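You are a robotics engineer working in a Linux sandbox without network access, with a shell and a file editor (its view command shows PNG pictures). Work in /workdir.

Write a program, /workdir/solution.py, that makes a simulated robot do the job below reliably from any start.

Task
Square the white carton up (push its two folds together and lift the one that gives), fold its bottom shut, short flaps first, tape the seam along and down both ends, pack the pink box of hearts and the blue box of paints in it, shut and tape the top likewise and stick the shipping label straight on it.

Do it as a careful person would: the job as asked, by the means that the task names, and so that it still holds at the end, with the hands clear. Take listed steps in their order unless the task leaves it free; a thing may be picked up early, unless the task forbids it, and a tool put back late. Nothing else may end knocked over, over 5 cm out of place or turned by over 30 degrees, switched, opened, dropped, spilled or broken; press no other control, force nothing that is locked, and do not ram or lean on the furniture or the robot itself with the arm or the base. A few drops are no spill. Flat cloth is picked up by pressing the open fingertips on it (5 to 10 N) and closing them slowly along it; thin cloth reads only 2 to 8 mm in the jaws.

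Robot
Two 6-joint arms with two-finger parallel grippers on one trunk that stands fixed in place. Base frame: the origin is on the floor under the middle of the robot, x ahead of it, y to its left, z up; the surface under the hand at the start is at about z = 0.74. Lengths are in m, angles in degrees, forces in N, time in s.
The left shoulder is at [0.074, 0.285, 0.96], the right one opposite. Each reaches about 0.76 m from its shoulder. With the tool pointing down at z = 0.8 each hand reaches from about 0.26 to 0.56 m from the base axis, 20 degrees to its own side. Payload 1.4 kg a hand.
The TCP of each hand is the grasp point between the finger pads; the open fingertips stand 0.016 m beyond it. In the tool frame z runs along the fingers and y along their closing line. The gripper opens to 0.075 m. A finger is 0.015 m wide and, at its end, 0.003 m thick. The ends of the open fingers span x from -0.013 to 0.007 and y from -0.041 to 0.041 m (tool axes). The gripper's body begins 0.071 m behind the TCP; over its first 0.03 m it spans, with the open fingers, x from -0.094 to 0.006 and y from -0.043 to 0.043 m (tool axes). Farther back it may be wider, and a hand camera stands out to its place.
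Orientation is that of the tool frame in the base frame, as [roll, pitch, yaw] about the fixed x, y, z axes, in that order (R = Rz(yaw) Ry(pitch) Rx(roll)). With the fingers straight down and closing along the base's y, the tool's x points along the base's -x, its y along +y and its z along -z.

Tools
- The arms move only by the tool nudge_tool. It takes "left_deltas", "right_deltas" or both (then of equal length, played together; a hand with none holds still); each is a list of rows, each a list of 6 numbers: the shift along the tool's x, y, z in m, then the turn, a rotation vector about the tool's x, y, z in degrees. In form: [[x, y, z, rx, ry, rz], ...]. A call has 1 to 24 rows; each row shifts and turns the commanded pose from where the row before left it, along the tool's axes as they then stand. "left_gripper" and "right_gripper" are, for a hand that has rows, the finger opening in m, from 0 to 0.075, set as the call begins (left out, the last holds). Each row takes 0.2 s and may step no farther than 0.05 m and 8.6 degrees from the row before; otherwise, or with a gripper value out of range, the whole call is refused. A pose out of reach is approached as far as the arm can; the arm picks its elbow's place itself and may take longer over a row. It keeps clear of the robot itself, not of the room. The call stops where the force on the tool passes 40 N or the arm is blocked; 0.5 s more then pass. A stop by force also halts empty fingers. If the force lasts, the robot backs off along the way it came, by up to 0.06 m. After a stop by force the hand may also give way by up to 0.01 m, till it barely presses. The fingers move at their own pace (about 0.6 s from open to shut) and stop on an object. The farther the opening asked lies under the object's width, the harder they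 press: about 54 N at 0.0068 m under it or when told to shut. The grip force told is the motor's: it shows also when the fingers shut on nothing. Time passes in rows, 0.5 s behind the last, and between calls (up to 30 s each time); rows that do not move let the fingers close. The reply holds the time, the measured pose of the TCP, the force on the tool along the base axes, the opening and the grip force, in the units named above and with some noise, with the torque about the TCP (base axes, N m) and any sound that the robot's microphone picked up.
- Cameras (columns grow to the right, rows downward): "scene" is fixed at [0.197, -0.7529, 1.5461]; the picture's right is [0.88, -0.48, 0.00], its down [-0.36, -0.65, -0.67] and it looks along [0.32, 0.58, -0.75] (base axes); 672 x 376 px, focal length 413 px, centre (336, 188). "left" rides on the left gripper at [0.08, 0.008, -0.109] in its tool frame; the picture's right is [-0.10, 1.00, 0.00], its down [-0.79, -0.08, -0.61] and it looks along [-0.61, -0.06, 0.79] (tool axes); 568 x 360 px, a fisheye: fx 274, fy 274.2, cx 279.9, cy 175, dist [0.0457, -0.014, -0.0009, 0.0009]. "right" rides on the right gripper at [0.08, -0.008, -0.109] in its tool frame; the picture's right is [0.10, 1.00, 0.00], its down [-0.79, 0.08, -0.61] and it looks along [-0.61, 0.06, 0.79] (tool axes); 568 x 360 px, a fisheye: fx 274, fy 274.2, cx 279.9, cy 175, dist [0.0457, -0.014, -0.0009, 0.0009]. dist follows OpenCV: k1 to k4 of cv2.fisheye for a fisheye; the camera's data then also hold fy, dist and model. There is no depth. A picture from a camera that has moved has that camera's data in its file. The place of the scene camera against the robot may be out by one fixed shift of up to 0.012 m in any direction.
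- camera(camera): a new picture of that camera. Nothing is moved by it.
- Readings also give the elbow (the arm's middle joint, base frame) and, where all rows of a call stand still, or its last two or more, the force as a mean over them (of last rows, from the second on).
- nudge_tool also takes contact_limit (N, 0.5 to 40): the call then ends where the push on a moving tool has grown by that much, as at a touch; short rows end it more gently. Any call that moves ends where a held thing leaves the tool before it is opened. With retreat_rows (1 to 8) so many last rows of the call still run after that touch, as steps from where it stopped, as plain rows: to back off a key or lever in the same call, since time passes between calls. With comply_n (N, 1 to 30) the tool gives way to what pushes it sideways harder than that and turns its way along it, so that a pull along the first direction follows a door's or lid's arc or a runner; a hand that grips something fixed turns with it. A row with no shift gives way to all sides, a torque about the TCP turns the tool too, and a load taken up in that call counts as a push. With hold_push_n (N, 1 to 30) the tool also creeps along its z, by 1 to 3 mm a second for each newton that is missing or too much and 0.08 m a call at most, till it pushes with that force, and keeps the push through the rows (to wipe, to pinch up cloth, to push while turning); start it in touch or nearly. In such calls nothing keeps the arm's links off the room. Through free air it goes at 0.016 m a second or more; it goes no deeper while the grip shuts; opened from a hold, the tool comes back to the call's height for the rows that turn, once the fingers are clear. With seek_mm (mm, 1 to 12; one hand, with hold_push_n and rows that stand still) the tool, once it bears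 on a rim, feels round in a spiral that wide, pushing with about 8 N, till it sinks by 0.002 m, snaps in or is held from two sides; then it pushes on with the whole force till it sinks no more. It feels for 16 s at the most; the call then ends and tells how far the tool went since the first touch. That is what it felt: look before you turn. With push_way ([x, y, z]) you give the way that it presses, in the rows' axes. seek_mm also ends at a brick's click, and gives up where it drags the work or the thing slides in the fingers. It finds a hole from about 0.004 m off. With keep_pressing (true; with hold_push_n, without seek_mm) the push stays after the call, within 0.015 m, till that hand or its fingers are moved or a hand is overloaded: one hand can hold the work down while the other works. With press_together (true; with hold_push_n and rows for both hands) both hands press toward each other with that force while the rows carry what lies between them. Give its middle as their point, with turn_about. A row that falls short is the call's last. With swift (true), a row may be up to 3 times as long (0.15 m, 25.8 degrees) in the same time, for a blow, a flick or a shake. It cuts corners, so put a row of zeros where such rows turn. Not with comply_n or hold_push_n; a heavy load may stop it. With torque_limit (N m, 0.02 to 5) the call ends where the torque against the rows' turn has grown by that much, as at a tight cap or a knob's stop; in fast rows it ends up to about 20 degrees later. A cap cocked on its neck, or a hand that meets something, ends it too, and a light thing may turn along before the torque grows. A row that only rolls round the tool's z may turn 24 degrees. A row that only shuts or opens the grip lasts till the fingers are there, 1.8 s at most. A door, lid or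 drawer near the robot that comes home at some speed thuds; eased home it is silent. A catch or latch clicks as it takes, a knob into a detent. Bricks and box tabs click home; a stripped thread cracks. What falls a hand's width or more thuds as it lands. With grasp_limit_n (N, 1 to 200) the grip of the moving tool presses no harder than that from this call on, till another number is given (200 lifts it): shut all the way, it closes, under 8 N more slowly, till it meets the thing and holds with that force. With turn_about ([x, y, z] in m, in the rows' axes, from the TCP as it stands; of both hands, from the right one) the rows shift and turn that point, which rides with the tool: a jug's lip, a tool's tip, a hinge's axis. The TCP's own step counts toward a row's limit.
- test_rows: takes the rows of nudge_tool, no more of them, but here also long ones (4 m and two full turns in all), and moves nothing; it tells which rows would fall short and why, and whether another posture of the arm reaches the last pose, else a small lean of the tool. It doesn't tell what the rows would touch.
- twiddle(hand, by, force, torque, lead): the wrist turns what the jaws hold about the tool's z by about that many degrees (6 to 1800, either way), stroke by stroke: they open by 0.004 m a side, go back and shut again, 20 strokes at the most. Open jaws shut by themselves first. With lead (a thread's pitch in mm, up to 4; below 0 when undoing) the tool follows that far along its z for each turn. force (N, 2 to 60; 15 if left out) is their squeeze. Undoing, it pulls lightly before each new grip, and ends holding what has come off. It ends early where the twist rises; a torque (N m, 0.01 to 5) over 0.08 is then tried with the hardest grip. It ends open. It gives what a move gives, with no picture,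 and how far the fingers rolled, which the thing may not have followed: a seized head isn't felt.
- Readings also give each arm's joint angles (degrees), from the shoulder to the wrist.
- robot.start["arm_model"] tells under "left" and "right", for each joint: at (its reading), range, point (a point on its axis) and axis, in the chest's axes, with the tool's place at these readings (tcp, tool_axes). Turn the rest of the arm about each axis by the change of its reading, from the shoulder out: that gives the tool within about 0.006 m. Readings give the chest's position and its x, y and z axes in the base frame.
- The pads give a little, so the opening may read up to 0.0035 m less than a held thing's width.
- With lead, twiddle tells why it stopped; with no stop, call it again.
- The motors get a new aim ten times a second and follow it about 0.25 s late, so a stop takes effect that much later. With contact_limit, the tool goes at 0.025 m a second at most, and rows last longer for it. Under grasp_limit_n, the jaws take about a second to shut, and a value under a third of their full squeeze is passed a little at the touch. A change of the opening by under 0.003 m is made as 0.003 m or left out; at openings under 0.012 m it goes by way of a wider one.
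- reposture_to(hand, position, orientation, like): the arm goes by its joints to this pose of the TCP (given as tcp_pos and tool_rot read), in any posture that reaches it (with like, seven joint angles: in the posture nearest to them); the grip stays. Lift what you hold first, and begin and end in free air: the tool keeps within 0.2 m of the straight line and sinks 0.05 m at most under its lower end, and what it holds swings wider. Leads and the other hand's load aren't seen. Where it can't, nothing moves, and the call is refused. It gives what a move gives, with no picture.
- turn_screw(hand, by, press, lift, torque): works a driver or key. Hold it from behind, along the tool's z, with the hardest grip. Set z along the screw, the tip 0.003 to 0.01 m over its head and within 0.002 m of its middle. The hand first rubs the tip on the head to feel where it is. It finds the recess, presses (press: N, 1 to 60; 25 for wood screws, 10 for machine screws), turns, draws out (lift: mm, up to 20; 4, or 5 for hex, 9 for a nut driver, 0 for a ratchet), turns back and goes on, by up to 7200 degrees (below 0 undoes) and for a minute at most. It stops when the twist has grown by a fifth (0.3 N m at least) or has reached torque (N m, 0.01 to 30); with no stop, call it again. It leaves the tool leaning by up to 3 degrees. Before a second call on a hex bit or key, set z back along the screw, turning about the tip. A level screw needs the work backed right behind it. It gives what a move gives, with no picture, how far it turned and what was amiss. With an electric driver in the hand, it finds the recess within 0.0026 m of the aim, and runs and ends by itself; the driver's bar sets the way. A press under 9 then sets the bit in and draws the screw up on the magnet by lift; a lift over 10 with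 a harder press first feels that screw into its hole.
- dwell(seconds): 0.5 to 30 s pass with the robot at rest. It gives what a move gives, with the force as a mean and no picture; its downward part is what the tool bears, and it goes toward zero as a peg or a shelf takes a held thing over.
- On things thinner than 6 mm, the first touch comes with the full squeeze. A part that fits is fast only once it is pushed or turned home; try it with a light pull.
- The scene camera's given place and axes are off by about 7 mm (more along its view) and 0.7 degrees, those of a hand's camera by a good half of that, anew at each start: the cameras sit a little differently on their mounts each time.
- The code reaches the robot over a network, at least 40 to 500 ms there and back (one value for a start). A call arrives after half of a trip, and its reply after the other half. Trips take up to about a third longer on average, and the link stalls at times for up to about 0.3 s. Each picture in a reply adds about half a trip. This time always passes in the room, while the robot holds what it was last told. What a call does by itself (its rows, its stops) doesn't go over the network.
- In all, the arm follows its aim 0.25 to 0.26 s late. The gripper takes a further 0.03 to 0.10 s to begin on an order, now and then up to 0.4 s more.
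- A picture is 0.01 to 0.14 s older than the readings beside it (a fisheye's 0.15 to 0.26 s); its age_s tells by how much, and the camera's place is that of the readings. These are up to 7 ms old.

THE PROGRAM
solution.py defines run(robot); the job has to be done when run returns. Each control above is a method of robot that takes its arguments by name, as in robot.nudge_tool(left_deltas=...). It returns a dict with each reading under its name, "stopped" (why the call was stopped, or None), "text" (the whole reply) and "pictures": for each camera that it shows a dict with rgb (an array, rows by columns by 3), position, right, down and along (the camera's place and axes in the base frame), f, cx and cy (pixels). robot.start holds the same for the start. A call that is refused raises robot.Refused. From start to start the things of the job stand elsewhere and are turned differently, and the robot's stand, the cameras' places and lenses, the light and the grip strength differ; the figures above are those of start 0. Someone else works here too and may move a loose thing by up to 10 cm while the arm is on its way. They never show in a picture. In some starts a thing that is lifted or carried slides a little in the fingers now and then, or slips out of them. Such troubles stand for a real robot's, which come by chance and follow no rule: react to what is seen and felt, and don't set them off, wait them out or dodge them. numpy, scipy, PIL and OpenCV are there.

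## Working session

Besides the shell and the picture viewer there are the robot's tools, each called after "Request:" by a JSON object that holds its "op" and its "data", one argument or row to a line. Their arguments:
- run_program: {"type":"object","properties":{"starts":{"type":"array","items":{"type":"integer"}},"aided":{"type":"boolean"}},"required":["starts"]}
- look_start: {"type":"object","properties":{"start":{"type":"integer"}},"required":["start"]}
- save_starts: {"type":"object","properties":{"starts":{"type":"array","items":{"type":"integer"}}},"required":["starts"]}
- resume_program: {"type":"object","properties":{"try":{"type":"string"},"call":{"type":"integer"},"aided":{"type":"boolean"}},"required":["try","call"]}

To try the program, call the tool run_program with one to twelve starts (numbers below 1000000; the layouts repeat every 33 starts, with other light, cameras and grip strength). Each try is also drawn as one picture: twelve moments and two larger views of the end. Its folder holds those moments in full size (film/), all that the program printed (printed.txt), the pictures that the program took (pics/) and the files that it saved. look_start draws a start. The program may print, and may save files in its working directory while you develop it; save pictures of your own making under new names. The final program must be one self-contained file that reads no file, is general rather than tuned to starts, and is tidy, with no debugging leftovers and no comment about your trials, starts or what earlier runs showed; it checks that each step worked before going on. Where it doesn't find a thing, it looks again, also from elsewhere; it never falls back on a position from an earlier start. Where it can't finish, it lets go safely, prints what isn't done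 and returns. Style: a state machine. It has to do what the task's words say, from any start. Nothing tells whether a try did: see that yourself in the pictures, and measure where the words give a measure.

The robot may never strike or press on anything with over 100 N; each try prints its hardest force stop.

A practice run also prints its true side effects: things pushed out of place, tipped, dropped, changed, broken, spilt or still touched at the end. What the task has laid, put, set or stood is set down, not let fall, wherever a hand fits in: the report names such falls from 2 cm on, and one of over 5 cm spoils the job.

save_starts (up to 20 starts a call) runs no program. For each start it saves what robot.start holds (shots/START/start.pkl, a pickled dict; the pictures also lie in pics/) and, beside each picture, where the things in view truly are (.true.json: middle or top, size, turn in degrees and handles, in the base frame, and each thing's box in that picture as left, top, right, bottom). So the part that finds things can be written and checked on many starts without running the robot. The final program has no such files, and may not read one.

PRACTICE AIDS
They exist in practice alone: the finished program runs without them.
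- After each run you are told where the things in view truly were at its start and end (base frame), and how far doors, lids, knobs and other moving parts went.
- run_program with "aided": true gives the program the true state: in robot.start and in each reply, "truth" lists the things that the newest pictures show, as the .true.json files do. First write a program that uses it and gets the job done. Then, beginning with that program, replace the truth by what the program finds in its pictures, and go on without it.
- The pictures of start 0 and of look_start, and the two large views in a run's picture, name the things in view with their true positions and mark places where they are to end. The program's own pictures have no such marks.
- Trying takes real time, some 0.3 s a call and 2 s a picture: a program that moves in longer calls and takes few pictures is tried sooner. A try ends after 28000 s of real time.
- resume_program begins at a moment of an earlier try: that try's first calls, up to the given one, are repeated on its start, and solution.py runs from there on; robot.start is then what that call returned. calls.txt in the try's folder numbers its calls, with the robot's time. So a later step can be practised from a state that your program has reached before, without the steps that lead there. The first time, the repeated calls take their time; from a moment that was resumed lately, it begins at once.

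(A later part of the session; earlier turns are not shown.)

View /workdir/runs/129_start207/film.png

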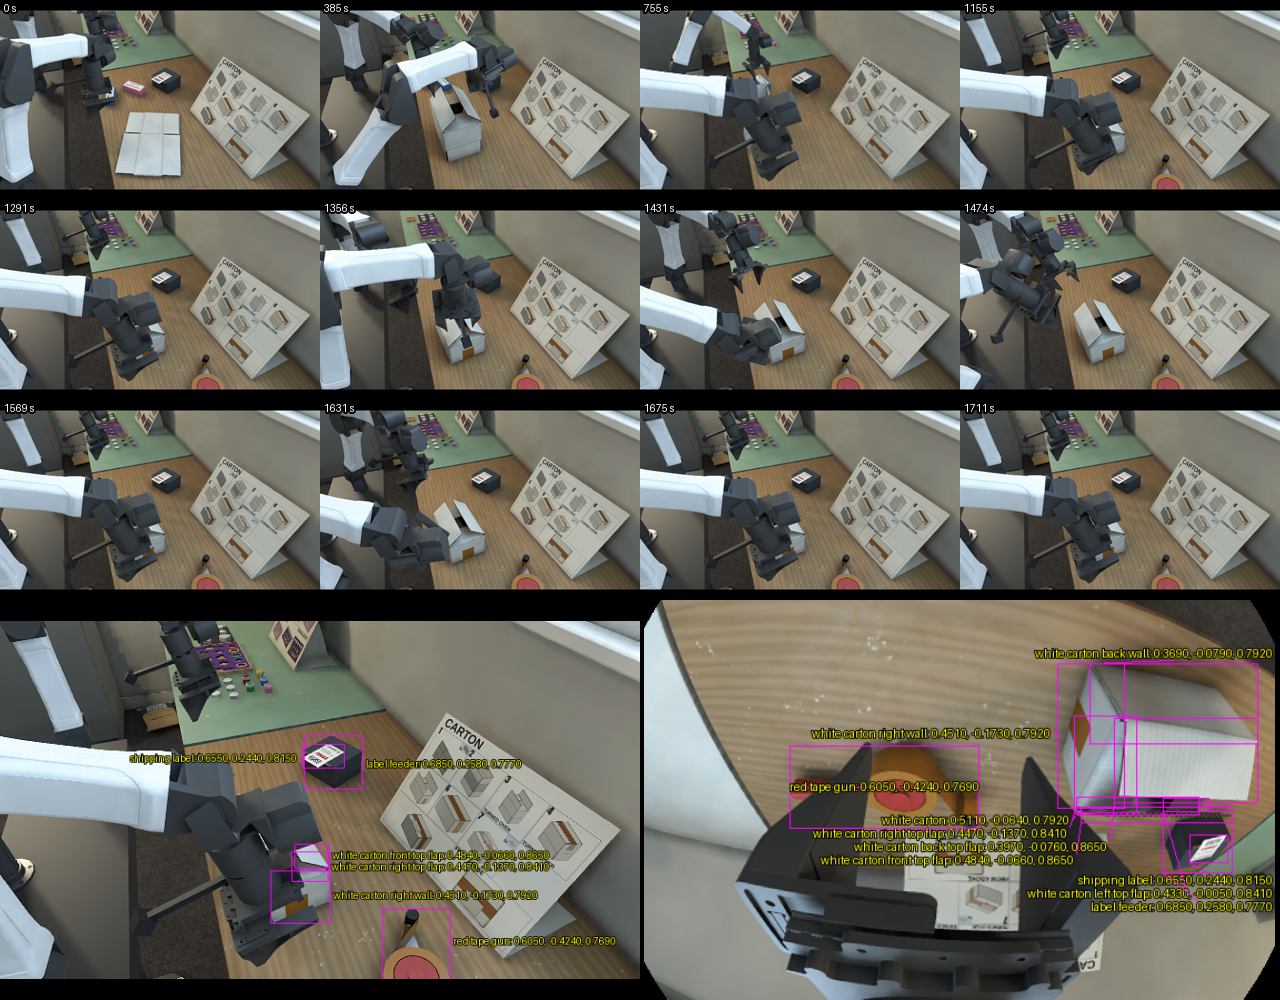

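View /workdir/runs/129_start223/film.png

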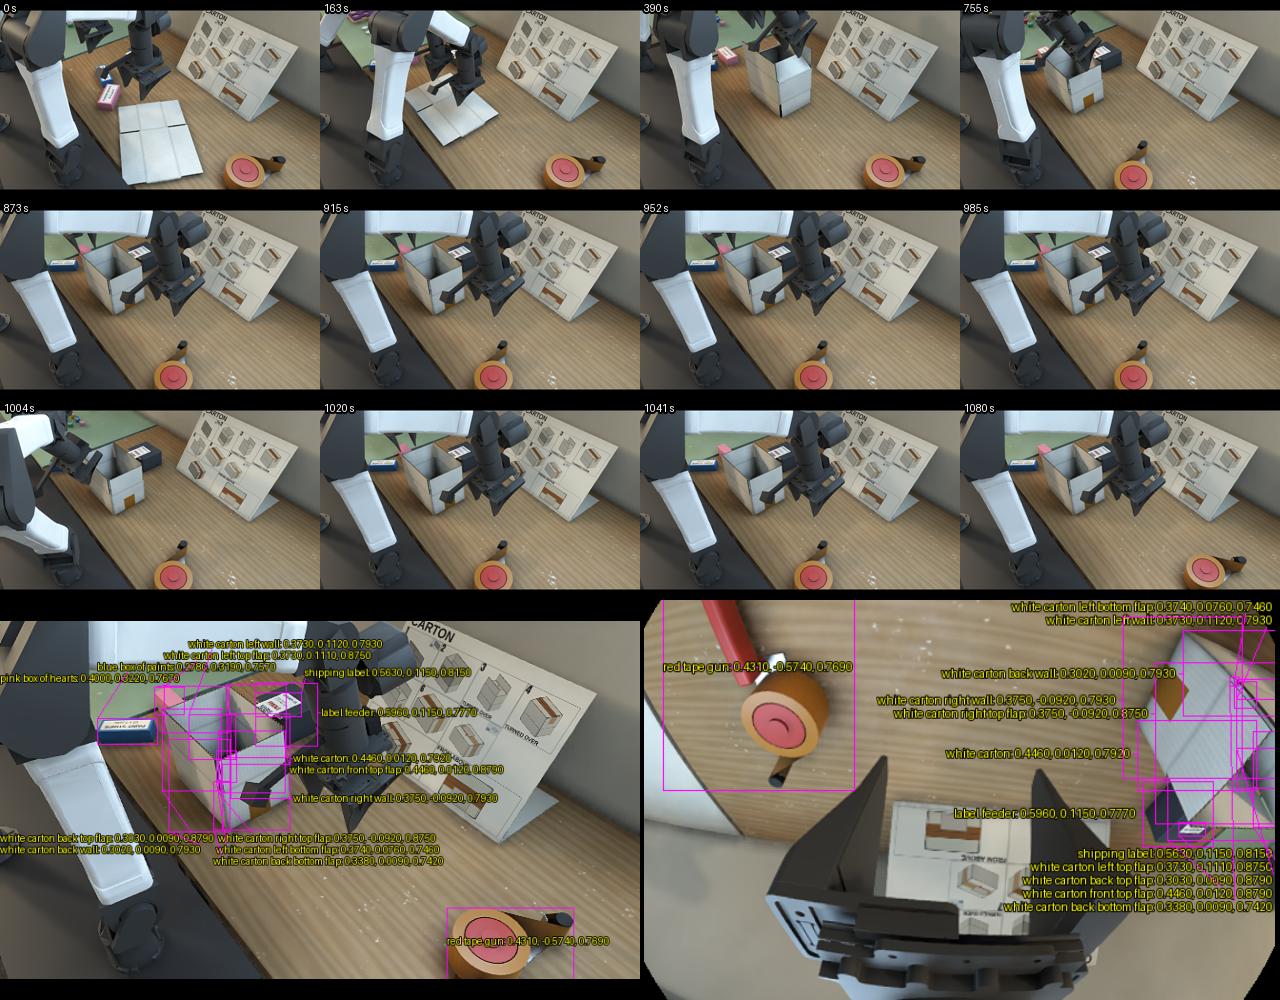

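View /workdir/v/b.png

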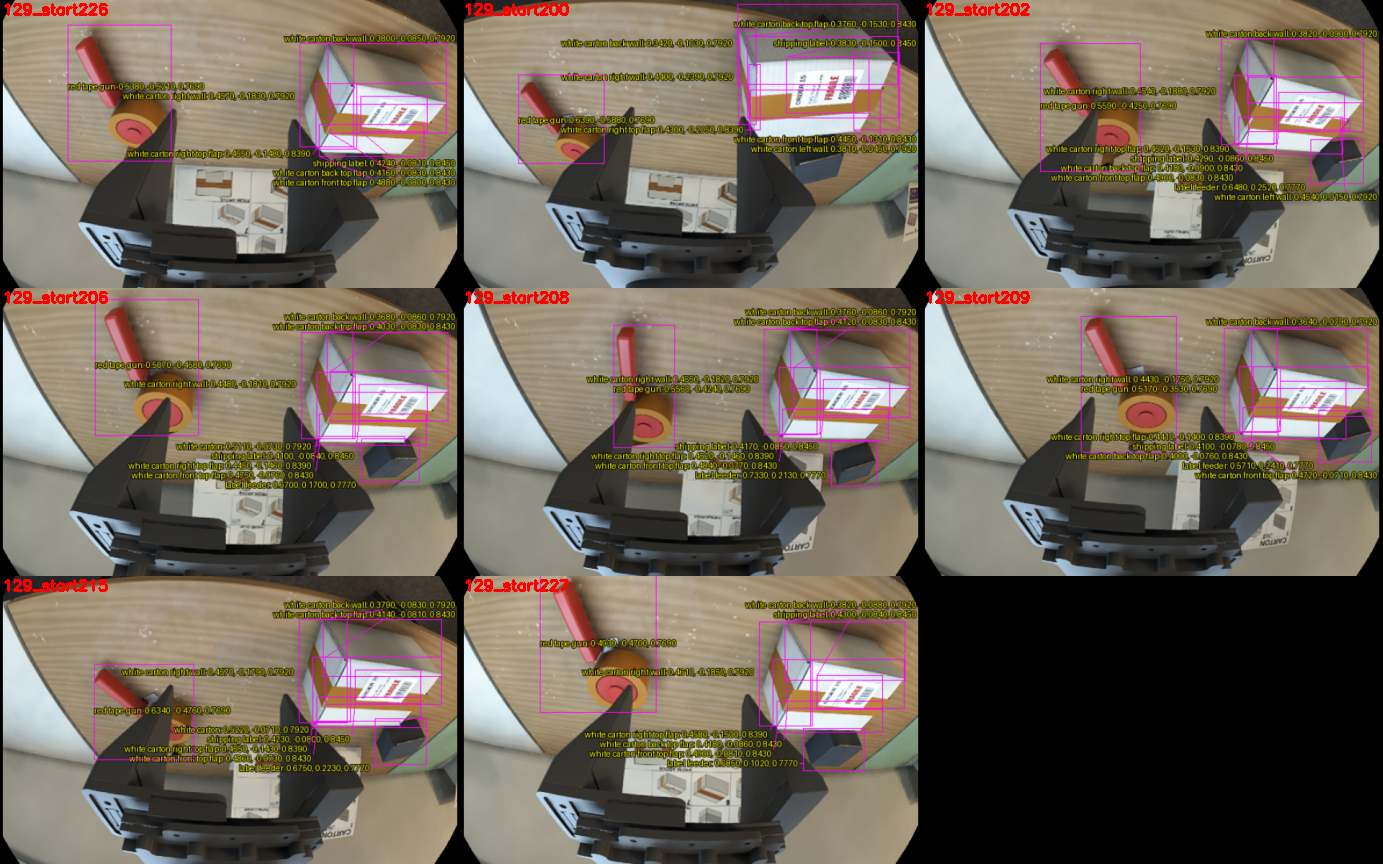

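```bash
cd /workdir && for s in 226 200 202 206 207 208 209 215 223 227; do echo "== $s"; tail -n 3 runs/129_start$s/printed.txt | cut -c1-220; done
```

```text
== 226
Tape at the top, on the right wall, the seam and the left wall: [0.08  0.199 0.08 ] m
The label is turned by -1 degrees and lies 0.003 m from its goal.
The job is done.
== 200
Tape at the top, on the right wall, the seam and the left wall: [0.08  0.199 0.08 ] m
The label is turned by 1 degrees and lies 0.003 m from its goal.
The job is done.
== 202
Tape at the top, on the right wall, the seam and the left wall: [0.08  0.199 0.08 ] m
The label is turned by 0 degrees and lies 0.004 m from its goal.
The job is done.
== 206
Tape at the top, on the right wall, the seam and the left wall: [0.08  0.199 0.08 ] m
The label is turned by 0 degrees and lies 0.007 m from its goal.
The job is done.
== 207
fetch_gun: the gun is not seen under the hand
fetch_gun: the gun is not seen under the hand
Not done: top taped, label stuck on, gun put back
== 208
Tape at the top, on the right wall, the seam and the left wall: [0.08  0.199 0.08 ] m
The label is turned by 0 degrees and lies 0.003 m from its goal.
The job is done.
== 209
Tape at the top, on the right wall, the seam and the left wall: [0.08  0.199 0.08 ] m
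The label is turned by 0 degrees and lies 0.004 m from its goal.
The job is done.
== 215
Tape at the top, on the right wall, the seam and the left wall: [0.08  0.199 0.08 ] m
The label is turned by 1 degrees and lies 0.001 m from its goal.
The job is done.
== 223
pack: the pink box does not keep still
pack: the pink box does not keep still
Not done: boxes packed, top taped, label stuck on
== 227
Tape at the top, on the right wall, the seam and the left wall: [0.08  0.199 0.08 ] m
The label is turned by 0 degrees and lies 0.005 m from its goal.
The job is done.
```

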